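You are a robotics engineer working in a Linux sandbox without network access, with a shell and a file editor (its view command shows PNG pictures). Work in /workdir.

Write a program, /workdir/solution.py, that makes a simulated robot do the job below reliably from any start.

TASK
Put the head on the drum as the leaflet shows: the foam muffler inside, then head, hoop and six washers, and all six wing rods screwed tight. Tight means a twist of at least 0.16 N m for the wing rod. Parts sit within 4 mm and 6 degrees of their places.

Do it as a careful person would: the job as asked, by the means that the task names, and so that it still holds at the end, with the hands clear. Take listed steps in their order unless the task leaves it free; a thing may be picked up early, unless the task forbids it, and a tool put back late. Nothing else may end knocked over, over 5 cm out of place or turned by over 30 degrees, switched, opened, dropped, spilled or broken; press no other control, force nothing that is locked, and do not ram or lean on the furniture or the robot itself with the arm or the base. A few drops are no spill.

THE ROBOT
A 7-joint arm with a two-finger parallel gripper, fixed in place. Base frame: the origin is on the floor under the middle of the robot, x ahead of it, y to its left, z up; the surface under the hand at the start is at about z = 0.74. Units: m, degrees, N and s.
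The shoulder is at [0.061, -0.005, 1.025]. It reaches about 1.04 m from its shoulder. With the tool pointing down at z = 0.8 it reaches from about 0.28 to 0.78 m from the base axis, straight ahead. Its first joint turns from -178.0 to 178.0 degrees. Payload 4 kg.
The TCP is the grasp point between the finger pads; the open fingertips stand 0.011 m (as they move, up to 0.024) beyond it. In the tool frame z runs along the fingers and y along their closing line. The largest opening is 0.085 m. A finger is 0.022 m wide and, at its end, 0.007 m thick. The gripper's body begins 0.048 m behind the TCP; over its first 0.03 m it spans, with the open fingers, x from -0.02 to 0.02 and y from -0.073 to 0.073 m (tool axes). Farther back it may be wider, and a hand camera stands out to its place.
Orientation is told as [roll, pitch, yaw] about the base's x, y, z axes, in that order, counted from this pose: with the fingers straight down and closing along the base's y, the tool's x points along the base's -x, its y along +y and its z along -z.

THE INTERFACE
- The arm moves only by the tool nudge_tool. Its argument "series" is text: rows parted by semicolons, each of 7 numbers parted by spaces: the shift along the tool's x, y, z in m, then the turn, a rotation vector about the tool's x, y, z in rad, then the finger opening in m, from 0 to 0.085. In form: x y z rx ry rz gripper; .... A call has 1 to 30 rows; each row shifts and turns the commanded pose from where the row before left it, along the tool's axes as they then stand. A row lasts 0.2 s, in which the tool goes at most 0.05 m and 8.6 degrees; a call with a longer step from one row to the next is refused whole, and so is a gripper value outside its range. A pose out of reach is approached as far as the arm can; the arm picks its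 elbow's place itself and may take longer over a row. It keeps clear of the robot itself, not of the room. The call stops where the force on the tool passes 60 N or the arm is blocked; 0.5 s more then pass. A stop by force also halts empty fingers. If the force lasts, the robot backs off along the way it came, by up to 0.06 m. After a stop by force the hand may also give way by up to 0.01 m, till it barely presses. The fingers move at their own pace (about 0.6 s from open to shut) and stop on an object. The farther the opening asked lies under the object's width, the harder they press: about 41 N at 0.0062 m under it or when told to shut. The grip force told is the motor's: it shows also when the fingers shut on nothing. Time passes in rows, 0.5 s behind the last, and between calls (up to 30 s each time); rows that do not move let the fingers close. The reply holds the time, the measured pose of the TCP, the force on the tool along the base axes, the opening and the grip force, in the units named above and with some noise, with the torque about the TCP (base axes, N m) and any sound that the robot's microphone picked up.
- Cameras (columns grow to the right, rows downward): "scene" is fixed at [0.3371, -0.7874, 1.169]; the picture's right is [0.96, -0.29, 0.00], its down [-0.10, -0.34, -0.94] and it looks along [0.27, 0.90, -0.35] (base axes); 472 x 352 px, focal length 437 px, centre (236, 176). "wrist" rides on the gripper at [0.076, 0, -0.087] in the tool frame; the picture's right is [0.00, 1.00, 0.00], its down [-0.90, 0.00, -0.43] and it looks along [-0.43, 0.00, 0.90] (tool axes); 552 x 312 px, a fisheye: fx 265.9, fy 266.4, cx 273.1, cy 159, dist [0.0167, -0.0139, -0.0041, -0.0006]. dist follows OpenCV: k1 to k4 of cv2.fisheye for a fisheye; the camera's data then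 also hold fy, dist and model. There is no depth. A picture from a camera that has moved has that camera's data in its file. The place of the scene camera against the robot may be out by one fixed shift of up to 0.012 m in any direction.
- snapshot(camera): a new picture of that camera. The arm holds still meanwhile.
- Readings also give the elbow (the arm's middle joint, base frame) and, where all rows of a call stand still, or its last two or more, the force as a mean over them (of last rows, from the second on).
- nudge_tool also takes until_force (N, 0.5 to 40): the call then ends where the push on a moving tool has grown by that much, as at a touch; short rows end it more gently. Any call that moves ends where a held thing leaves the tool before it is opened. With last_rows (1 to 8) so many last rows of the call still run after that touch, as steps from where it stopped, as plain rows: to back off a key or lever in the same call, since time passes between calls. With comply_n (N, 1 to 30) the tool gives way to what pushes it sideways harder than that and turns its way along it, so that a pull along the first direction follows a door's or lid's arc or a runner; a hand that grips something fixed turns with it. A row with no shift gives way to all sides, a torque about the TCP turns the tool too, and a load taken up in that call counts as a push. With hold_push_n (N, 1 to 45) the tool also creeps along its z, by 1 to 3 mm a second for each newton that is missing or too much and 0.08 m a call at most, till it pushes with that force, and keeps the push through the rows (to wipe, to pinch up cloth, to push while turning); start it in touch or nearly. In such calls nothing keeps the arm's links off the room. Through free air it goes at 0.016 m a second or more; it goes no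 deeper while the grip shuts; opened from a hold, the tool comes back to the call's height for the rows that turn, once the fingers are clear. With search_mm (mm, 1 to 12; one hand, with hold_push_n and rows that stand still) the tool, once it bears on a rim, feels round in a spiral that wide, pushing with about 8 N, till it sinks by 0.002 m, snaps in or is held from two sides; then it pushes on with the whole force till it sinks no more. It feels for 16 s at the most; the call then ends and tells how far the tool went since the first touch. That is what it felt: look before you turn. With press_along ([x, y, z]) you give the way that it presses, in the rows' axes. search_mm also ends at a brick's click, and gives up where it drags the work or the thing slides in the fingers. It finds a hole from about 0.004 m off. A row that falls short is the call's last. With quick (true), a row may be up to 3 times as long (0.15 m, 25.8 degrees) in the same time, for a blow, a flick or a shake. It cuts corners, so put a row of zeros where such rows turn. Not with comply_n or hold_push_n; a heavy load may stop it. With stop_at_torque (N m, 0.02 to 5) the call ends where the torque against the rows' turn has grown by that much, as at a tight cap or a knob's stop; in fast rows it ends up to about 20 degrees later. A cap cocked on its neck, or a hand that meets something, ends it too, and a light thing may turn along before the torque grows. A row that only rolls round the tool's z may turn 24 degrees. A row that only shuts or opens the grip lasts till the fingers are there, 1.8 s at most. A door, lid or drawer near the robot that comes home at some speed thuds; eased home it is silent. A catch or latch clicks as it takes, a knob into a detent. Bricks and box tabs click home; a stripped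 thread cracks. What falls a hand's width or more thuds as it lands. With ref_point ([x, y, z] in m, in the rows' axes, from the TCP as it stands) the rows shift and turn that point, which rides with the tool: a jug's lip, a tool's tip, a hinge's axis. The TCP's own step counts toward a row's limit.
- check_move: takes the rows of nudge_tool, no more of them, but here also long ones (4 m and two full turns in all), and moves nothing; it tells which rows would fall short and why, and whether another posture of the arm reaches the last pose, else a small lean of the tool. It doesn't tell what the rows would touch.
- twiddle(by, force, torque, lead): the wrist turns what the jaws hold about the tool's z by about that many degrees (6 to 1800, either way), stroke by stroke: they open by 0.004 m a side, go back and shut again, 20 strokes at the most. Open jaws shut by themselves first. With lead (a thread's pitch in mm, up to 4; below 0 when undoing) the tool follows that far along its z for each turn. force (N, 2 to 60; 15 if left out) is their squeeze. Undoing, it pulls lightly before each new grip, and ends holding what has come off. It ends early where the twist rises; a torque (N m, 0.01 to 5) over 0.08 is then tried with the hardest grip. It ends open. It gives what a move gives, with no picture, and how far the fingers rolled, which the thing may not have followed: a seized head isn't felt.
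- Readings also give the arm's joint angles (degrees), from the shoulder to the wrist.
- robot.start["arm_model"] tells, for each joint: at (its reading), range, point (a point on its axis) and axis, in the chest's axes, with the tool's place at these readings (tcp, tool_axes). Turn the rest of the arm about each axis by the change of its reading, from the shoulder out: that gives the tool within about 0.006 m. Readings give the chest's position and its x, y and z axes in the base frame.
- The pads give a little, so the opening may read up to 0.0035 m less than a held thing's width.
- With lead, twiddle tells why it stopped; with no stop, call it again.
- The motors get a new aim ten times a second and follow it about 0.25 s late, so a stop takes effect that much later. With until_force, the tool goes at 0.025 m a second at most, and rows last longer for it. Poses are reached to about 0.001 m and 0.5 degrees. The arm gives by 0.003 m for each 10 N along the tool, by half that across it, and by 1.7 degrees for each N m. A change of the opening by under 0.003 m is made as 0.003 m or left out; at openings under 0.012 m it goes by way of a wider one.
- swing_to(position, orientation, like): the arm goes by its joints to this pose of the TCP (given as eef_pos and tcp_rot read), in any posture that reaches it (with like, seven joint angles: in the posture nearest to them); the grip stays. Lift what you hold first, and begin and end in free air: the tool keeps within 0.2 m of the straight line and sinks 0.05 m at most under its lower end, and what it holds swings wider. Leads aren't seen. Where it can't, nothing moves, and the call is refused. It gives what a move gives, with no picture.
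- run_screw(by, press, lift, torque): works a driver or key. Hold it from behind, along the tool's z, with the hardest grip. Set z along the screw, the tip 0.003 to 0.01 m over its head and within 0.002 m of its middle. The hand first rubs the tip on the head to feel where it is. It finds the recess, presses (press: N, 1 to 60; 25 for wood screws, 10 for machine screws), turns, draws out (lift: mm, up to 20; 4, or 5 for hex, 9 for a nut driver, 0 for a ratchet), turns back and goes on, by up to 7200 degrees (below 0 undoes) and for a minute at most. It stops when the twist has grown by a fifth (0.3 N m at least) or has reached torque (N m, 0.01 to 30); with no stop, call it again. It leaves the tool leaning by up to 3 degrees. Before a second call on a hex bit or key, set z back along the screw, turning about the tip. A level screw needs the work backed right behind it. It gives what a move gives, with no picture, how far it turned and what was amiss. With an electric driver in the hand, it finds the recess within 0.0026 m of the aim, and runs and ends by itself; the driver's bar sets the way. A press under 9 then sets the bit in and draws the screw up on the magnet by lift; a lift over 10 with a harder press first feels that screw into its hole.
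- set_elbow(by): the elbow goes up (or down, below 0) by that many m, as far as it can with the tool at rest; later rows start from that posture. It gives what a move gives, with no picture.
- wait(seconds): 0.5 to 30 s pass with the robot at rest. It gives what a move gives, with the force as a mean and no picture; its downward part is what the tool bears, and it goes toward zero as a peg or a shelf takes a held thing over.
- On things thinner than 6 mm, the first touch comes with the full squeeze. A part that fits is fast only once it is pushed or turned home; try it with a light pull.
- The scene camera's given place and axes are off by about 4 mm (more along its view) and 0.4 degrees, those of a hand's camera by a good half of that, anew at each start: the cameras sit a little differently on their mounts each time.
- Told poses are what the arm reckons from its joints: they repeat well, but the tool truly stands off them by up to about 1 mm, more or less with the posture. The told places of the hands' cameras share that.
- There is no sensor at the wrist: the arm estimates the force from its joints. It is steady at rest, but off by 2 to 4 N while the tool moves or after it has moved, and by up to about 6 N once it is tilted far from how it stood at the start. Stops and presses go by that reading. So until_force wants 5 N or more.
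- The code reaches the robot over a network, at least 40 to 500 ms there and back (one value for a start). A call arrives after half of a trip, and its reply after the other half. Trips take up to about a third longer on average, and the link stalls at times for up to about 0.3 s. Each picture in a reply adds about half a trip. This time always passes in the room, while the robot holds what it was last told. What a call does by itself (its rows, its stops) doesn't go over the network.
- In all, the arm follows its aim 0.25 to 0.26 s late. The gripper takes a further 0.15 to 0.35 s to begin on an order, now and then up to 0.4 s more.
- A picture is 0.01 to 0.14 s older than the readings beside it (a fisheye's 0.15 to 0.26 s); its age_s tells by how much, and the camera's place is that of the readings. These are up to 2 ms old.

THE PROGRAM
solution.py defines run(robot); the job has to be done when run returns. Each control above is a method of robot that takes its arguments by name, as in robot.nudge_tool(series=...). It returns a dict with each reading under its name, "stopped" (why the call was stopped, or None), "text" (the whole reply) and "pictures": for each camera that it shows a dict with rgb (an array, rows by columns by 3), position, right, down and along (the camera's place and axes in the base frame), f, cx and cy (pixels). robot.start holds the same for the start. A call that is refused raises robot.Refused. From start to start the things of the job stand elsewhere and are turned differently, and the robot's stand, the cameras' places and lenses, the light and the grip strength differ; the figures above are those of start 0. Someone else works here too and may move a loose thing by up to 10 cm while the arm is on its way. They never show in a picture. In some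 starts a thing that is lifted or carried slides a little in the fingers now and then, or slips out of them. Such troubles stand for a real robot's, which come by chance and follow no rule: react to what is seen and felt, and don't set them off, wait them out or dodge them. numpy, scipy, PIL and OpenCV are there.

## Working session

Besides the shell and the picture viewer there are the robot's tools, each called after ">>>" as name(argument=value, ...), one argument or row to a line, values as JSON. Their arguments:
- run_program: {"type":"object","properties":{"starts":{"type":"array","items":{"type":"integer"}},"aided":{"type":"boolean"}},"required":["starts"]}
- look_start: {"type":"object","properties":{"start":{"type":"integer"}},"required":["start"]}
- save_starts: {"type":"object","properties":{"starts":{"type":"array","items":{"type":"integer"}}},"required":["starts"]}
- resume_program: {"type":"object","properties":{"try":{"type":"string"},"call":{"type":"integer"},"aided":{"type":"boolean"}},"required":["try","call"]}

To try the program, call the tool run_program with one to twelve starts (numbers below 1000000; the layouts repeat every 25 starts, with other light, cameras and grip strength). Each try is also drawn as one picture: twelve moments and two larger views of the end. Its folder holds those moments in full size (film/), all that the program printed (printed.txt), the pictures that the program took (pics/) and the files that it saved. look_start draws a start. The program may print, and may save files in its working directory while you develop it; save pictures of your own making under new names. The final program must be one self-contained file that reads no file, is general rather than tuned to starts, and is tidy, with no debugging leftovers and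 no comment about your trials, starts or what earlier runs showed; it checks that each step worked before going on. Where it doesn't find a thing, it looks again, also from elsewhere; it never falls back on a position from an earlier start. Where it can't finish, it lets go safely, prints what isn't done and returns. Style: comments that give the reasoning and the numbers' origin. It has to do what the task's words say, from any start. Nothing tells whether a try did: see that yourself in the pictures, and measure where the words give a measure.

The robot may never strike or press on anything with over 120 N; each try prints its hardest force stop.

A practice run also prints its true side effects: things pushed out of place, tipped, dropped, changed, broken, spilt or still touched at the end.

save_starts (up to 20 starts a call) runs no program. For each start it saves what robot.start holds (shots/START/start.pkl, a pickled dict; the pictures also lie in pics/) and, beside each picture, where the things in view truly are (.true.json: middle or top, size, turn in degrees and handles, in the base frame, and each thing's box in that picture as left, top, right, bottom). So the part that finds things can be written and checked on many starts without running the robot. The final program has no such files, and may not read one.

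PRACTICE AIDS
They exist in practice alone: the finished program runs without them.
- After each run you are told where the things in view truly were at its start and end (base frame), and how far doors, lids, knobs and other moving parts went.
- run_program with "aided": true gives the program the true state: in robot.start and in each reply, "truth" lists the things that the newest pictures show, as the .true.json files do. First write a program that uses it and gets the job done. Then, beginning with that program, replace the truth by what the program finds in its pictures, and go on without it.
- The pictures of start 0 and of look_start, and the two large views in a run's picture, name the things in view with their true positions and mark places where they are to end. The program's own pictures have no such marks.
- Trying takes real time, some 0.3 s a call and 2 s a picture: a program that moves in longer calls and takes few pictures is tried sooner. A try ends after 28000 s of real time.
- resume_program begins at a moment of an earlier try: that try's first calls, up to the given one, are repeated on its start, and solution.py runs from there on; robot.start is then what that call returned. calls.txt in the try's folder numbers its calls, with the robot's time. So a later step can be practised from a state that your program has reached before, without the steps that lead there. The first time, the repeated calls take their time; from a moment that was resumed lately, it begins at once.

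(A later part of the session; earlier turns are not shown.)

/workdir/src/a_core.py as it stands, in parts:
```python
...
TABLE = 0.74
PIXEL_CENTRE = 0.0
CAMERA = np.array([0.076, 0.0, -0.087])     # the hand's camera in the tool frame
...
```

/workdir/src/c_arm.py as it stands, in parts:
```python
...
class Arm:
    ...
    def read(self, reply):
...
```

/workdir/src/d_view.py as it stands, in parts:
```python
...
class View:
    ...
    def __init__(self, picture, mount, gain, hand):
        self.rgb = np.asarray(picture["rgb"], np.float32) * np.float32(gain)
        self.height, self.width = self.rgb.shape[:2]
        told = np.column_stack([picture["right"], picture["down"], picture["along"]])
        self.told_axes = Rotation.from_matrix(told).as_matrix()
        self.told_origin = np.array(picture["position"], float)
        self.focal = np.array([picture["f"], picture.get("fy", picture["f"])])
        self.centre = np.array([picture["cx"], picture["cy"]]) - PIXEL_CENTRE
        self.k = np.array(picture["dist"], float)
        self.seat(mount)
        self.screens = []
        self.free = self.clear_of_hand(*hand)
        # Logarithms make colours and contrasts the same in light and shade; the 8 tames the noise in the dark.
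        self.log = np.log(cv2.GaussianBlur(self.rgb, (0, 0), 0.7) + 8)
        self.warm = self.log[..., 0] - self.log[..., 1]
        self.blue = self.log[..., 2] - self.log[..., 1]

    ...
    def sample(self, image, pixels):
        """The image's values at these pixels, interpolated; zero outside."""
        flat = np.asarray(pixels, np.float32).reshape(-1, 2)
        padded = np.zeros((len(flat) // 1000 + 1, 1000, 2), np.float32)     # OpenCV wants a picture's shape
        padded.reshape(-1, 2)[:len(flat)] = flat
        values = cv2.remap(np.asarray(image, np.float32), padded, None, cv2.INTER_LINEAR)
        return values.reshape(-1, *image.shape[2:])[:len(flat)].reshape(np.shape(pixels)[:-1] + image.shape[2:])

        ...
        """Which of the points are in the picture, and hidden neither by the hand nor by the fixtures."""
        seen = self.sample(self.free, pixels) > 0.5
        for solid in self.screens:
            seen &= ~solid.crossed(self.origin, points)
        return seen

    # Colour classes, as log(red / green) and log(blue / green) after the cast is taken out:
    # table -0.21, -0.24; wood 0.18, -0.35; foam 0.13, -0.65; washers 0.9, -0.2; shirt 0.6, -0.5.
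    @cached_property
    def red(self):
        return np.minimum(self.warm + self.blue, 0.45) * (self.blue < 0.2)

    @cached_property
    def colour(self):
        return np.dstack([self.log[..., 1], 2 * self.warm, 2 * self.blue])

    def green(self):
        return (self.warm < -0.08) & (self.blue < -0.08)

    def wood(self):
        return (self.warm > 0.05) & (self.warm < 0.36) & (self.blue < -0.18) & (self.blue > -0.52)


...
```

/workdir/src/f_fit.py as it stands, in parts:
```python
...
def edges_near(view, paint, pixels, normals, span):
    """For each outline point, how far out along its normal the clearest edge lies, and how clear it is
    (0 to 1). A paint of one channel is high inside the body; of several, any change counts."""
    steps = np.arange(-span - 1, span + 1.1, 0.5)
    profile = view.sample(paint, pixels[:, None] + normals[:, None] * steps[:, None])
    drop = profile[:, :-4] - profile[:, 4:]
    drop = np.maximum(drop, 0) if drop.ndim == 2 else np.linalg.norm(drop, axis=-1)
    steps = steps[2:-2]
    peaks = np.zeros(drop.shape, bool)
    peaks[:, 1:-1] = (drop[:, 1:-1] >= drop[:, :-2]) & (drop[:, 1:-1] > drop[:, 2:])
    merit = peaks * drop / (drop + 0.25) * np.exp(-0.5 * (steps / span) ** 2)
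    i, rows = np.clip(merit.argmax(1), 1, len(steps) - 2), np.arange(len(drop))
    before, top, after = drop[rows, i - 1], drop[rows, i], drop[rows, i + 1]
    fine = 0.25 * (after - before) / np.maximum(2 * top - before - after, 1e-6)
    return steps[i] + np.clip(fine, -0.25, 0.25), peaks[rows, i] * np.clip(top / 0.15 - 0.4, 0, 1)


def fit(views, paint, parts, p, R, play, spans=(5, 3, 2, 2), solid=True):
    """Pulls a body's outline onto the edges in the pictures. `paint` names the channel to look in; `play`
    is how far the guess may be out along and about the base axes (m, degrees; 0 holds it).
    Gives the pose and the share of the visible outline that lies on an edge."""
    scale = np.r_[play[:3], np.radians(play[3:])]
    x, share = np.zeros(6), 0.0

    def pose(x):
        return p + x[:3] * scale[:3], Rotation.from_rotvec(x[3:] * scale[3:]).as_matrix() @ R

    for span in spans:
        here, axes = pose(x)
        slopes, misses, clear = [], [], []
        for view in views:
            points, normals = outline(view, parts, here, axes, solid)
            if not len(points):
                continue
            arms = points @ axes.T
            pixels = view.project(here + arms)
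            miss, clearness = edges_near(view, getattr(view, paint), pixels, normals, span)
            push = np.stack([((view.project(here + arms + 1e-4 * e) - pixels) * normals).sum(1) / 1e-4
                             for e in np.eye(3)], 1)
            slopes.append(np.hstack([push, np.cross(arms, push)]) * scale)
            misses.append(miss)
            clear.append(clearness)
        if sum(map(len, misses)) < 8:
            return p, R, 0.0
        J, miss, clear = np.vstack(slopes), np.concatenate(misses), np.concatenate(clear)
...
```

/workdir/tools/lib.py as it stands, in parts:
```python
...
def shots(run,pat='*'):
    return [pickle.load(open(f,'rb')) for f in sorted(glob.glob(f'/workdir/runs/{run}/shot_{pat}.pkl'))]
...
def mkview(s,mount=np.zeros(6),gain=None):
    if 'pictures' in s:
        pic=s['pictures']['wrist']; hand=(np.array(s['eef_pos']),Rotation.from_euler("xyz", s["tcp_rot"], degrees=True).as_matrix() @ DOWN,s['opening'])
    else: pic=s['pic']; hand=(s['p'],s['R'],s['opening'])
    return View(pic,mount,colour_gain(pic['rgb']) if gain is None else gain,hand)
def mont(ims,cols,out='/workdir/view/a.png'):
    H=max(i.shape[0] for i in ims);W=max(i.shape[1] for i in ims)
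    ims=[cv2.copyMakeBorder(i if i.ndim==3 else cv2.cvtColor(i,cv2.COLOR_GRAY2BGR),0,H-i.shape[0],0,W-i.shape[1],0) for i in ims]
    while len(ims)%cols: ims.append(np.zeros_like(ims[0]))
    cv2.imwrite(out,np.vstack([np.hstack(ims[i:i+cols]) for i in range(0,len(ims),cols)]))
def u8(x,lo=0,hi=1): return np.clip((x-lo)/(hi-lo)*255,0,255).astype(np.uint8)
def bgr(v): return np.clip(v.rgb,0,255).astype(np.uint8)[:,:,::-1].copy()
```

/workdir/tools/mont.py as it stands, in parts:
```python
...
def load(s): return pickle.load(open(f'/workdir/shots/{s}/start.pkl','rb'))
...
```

View /workdir/view/a.png

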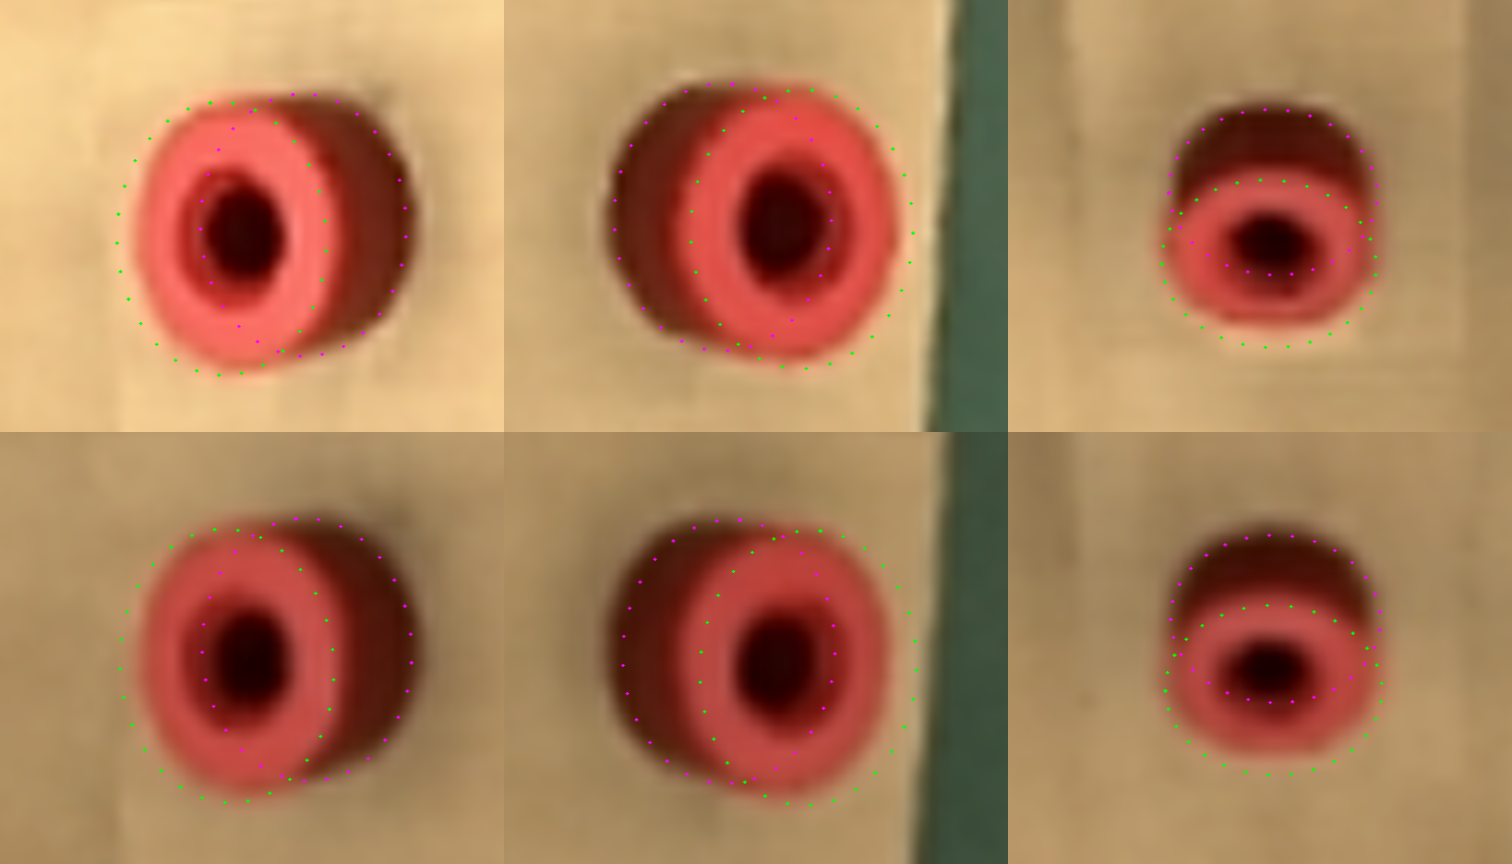

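```bash
cd /workdir; python3 - <<'E'
s=open('/workdir/src/f_fit.py').read()
s=s.replace('''    (0 to 1). A paint of one channel is high inside the body; of several, any change counts."""
    steps = np.arange(-span - 1, span + 1.1, 0.5)
    profile = view.sample(paint, pixels[:, None] + normals[:, None] * steps[:, None])
    drop = profile[:, :-4] - profile[:, 4:]
    drop = np.maximum(drop, 0) if drop.ndim == 2 else np.linalg.norm(drop, axis=-1)
''','''    (0 to 1). A paint is a channel that is high inside the body; without one, any change of colour counts."""
    steps = np.arange(-span - 1, span + 1.1, 0.5)
    profile = view.sample(getattr(view, paint or "smooth"), pixels[:, None] + normals[:, None] * steps[:, None])
    drop = profile[:, :-4] - profile[:, 4:]
    if paint:
        drop = np.maximum(drop, 0)
    else:
        drop = np.linalg.norm(drop, axis=-1) / (profile.mean((1, 2))[:, None] + 20)
''')
s=s.replace('''edges_near(view, getattr(view, paint), pixels, normals, span)''','''edges_near(view, paint if span > 2 else None, pixels, normals, span)''')
s=s.replace('''`paint` names the channel to look in; `play`
    is how far''','''`paint` names the channel that tells
    which edge is meant; it misplaces edges by a pixel, so the last, narrow searches do without it. `play`
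    is how far''')
open('/workdir/src/f_fit.py','w').write(s)
s=open('/workdir/src/d_view.py').read()
s=s.replace('''        self.log = np.log(cv2.GaussianBlur(self.rgb, (0, 0), 0.7) + 8)''','''        self.log = np.log(self.smooth + 8)''')
s=s.replace('''        # Logarithms make''','''        self.smooth = cv2.GaussianBlur(self.rgb, (0, 0), 0.7)
        # Logarithms make''')
s=s.replace('''    @cached_property
    def colour(self):
        return np.dstack([self.log[..., 1], 2 * self.warm, 2 * self.blue])
''','''    @cached_property
    def dark(self):
        return -self.log[..., 1]
''')
open('/workdir/src/d_view.py','w').write(s)
E
sed -i 's/PIXEL_CENTRE = 0.0/PIXEL_CENTRE = 0.5/' src/a_core.py
sed -i 's/(3,2))/(3,2,2))/' /tmp/cal2.py; sed -i '/^View.dark/d' /tmp/cal4.py /tmp/cal3.py; python3 /tmp/cal2.py; python3 /tmp/cal4.py | awk 'NR%3!=1'
```

```text
100 15 mount [ 2.2 -0.6  2.9] [-0.07 -0.05 -0.01] rms px 0.21 err washers [0.7 0.3] yaw 0.20 rack [-1.5  0.3] 0.14s
101 15 mount [-0.3 -2.1  0.5] [ 0.16 -0.16 -0.03] rms px 0.21 err washers [-0.8 -0.5] yaw -0.44 rack [ 4.  -0.5] 0.17s
102 15 mount [-0.2  1.1  3.3] [ 0.23 -0.03 -0.03] rms px 0.21 err washers [ 0.1 -0.3] yaw 0.17 rack [-1.7 -0.3] 0.15s
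105 15 mount [ 0.1 -1.5  0.4] [-0.08 -0.07 -0.04] rms px 0.27 err washers [0.6 0.6] yaw -0.03 rack [0.8 0.8] 0.14s
106 15 mount [-1.2 -0.2  3.3] [ 0.36 -0.34 -0.06] rms px 0.21 err washers [ 0.5 -0.2] yaw 0.23 rack [-1.3  1.6] 0.13s
108 15 mount [ 1.7  0.6 -0.5] [ 0.11 -0.07 -0.02] rms px 0.17 err washers [ 0.7 -0.1] yaw -0.08 rack [ 1.5 -0.1] 0.14s
114 14 mount [-0.4  0.8  1.8] [ 0.15 -0.14 -0.03] rms px 0.26 err washers [-0.8  0.5] yaw -0.01 rack [-0.7  0.5] 0.12s
115 16 mount [-1.  -1.1 -0.5] [ 0.08 -0.   -0.02] rms px 0.15 err washers [-1.1 -0.1] yaw 0.13 rack [-2.5 -0.1] 0.11s
116 16 mount [ 0.5 -2.2  0.7] [ 0.33 -0.32 -0.08] rms px 0.27 err washers [-0.1 -0.7] yaw 0.26 rack [-3.  -0.7] 0.15s
120 16 mount [ 1.1 -0.  -1.6] [ 0.31 -0.31 -0.03] rms px 0.17 err washers [-0.7 -0.7] yaw 0.10 rack [-1.8 -0.7] 0.13s
121 15 mount [-2.5 -0.4  1. ] [ 0.02 -0.44 -0.04] rms px 0.33 err washers [-0.2 -0.5] yaw -0.03 rack [ 0.1 -0.5] 0.15s
124 14 mount [1.1 1.2 3.3] [ 0.16 -0.23 -0.05] rms px 0.23 err washers [0.4 0.6] yaw -0.13 rack [1.8 0.6] 0.14s
100 42 mount [ 2.1 -0.2  1.7] [-0.03 -0.07  0.15] med px 0.15 [-0.    0.3   0.33] [-0.06  0.13  0.02 -0.08  0.01  0.12 -0.04] [0. 0.]
100 42 mount [ 2.1 -0.3  1.5] [-0.03  0.01  0.15] med px 0.15 [0.1  0.18 0.23] [-0.05  0.13  0.03 -0.08  0.02  0.12 -0.03] [ 0.3 -0.1]
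101 55 mount [-0.3 -0.9 -1.5] [ 0.31 -0.15 -0.4 ] med px 0.17 [0.   2.44 2.52] [ 0.13 -0.04  0.04 -0.03 -0.01 -0.02  0.06] [0. 0.]
101 55 mount [-0.4 -0.8 -1.8] [ 0.13 -0.02 -0.37] med px 0.18 [0.1  2.39 2.46] [ 0.12 -0.02  0.03 -0.04 -0.02 -0.02  0.06] [0.4 0.8]
102 54 mount [-0.5  1.7  1.1] [0.16 0.01 0.17] med px 0.16 [0.   2.38 2.39] [ 0.11 -0.01  0.06  0.04  0.03 -0.06 -0.03] [0. 0.]
102 54 mount [-0.6  1.6  1. ] [ 0.15 -0.04  0.18] med px 0.18 [0.12 2.15 2.18] [ 0.13  0.    0.08  0.03  0.04 -0.06 -0.03] [-0.3 -0. ]
105 46 mount [ 0.4 -0.4 -1.5] [ 0.07 -0.15 -0.07] med px 0.28 [0.   3.02 3.39] [ 0.15 -0.19  0.12  0.14  0.05  0.01 -0.02] [0. 0.]
105 46 mount [-0.1 -0.8 -2.7] [-0.06  0.08  0.  ] med px 0.28 [0.7  2.02 2.37] [ 0.21 -0.11  0.17  0.13  0.09 -0.   -0.01] [0.5 0.1]
106 42 mount [-0.9 -0.3  2. ] [ 0.22 -0.46  0.08] med px 0.26 [-0.    1.22  1.26] [ 0.03  0.    0.06  0.02 -0.01  0.02 -0.03] [0. 0.]
106 42 mount [-1.  -0.3  1.8] [ 0.12 -0.19  0.1 ] med px 0.23 [0.15 0.84 0.94] [ 0.04  0.03  0.07  0.01 -0.    0.01 -0.03] [1.1 0.4]
108 43 mount [ 1.5  2.2 -3. ] [ 0.23  0.04 -0.12] med px 0.26 [0.   1.1  1.03] [-0.23  0.19 -0.21 -0.09 -0.09  0.06  0.02] [0. 0.]
108 43 mount [ 1.3  2.3 -3.3] [-0.08  0.53 -0.1 ] med px 0.21 [0.1  1.01 0.95] [-0.25  0.21 -0.21 -0.08 -0.11  0.05  0.04] [2.  1.5]
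114 44 mount [-0.2 -0.   0.8] [-0.11 -0.23 -0.08] med px 0.24 [ 0.   -0.08  0.03] [-0.04  0.13 -0.01 -0.07 -0.01 -0.09 -0.01] [0. 0.]
114 44 mount [-0.7 -0.6 -0.1] [-0.21 -0.32 -0.02] med px 0.21 [ 0.68 -0.74 -0.43] [ 0.05  0.11  0.06 -0.02  0.02 -0.15 -0.01] [-1.2 -0.1]
115 52 mount [-1.  -1.5 -1.8] [-0.1  -0.09  0.01] med px 0.29 [-0.    0.98  0.41] [-0.19  0.12 -0.18 -0.15 -0.04  0.03 -0.04] [0. 0.]
115 52 mount [-1.2 -1.7 -2.3] [-0.04 -0.3   0.03] med px 0.30 [ 0.35  0.37 -0.24] [-0.17  0.18 -0.17 -0.18 -0.02  0.03 -0.05] [-1.3 -0.6]
116 51 mount [ 0.5 -1.9 -0.9] [ 0.21 -0.39  0.11] med px 0.15 [-0.    0.75  0.52] [-0.08  0.15 -0.11 -0.05 -0.09 -0.01 -0.03] [0. 0.]
116 51 mount [ 0.1 -2.4 -1.4] [ 0.16 -0.23  0.14] med px 0.11 [ 0.47 -0.06 -0.22] [-0.03  0.16 -0.09 -0.04 -0.06 -0.04 -0.03] [ 0.3 -0.3]
120 52 mount [ 1.4 -0.6 -2.8] [ 0.06 -0.49  0.02] med px 0.34 [-0.   -0.13  0.06] [-0.01  0.17 -0.02 -0.07 -0.06 -0.06 -0.04] [0. 0.]
120 52 mount [ 1.  -1.1 -3.3] [ 0.03 -0.58  0.04] med px 0.33 [ 0.46 -0.71 -0.36] [ 0.03  0.15  0.02 -0.04 -0.06 -0.08 -0.03] [-0.9 -0.3]
121 43 mount [-3.   0.1 -0.7] [ 0.04 -0.37 -0.08] med px 0.31 [-0.    2.41  2.43] [-0.1  -0.1  -0.12 -0.   -0.    0.04 -0.02] [0. 0.]
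121 43 mount [-3.3 -0.2 -1.3] [-0.04 -0.34 -0.05] med px 0.29 [0.4  1.79 1.8 ] [-0.07 -0.05 -0.1  -0.02  0.02  0.04 -0.02] [-0.2 -0. ]
124 49 mount [1.2 0.6 2.6] [-0.04 -0.22 -0.32] med px 0.24 [ 0.    0.   -0.15] [-0.22  0.07 -0.07  0.05 -0.09 -0.08  0.02] [0. 0.]
124 49 mount [0.9 0.3 2. ] [-0.26 -0.2  -0.27] med px 0.20 [ 0.44 -0.61 -0.67] [-0.18  0.08 -0.03  0.06 -0.07 -0.1   0.02] [-0.4  0.7]
```

```bash
cd /workdir; sed -i 's/PIXEL_CENTRE = 0.5/PIXEL_CENTRE = 0.0/' src/a_core.py; python3 /tmp/cal2.py >/dev/null; cat > /tmp/a.py <<'E'
import sys; sys.path.insert(0,'/workdir/tools')
from lib import *
def local(img,w,s):
    w=np.float32(w)+1e-4
    return cv2.GaussianBlur(img*w,(0,0),s)/cv2.GaussianBlur(w,(0,0),s)
def fg(v):
    d=v.blue+.26+.244*(v.warm+.23)
    ground=(v.green()|v.wood())&(v.free>0)&(d<.16)
    grey=(d-local(d,ground,12)-.03)/.12
    lum=v.log[...,1]
    closed=cv2.morphologyEx(lum,cv2.MORPH_CLOSE,cv2.getStructuringElement(cv2.MORPH_ELLIPSE,(33,33)))
    dark=np.minimum((closed-lum-.35)/.35,(v.blue+.75)/.15)
    greenw=local(v.warm,v.green(),12)
    opened=cv2.morphologyEx(v.warm,cv2.MORPH_OPEN,cv2.getStructuringElement(cv2.MORPH_ELLIPSE,(15,15)))
    thin=(v.warm-opened-.06)/.12*(opened<-.08)
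    return [np.clip(x,0,1) for x in (grey,dark,thin)]
ims=[]
for r,k in [(100,0),(102,0),(102,3),(106,2),(108,0),(114,1),(121,0),(124,1),(115,0),(116,2),(120,1),(105,1)]:
    o,y,g=pickle.load(open(f'/workdir/runs/020_start{r}/board.pkl','rb'))
    s=shots(f'020_start{r}','*close')[k]; v=mkview(s,gain=g)
    c=(slice(15,145),slice(175,355))
    z=lambda im: cv2.resize(im[c],None,fx=2.4,fy=2.4,interpolation=cv2.INTER_CUBIC)
    ims+=[z(bgr(v)),z(u8(np.dstack(fg(v))))]
mont(ims,4)
E
python3 /tmp/a.py
```

```text
(no output)
```

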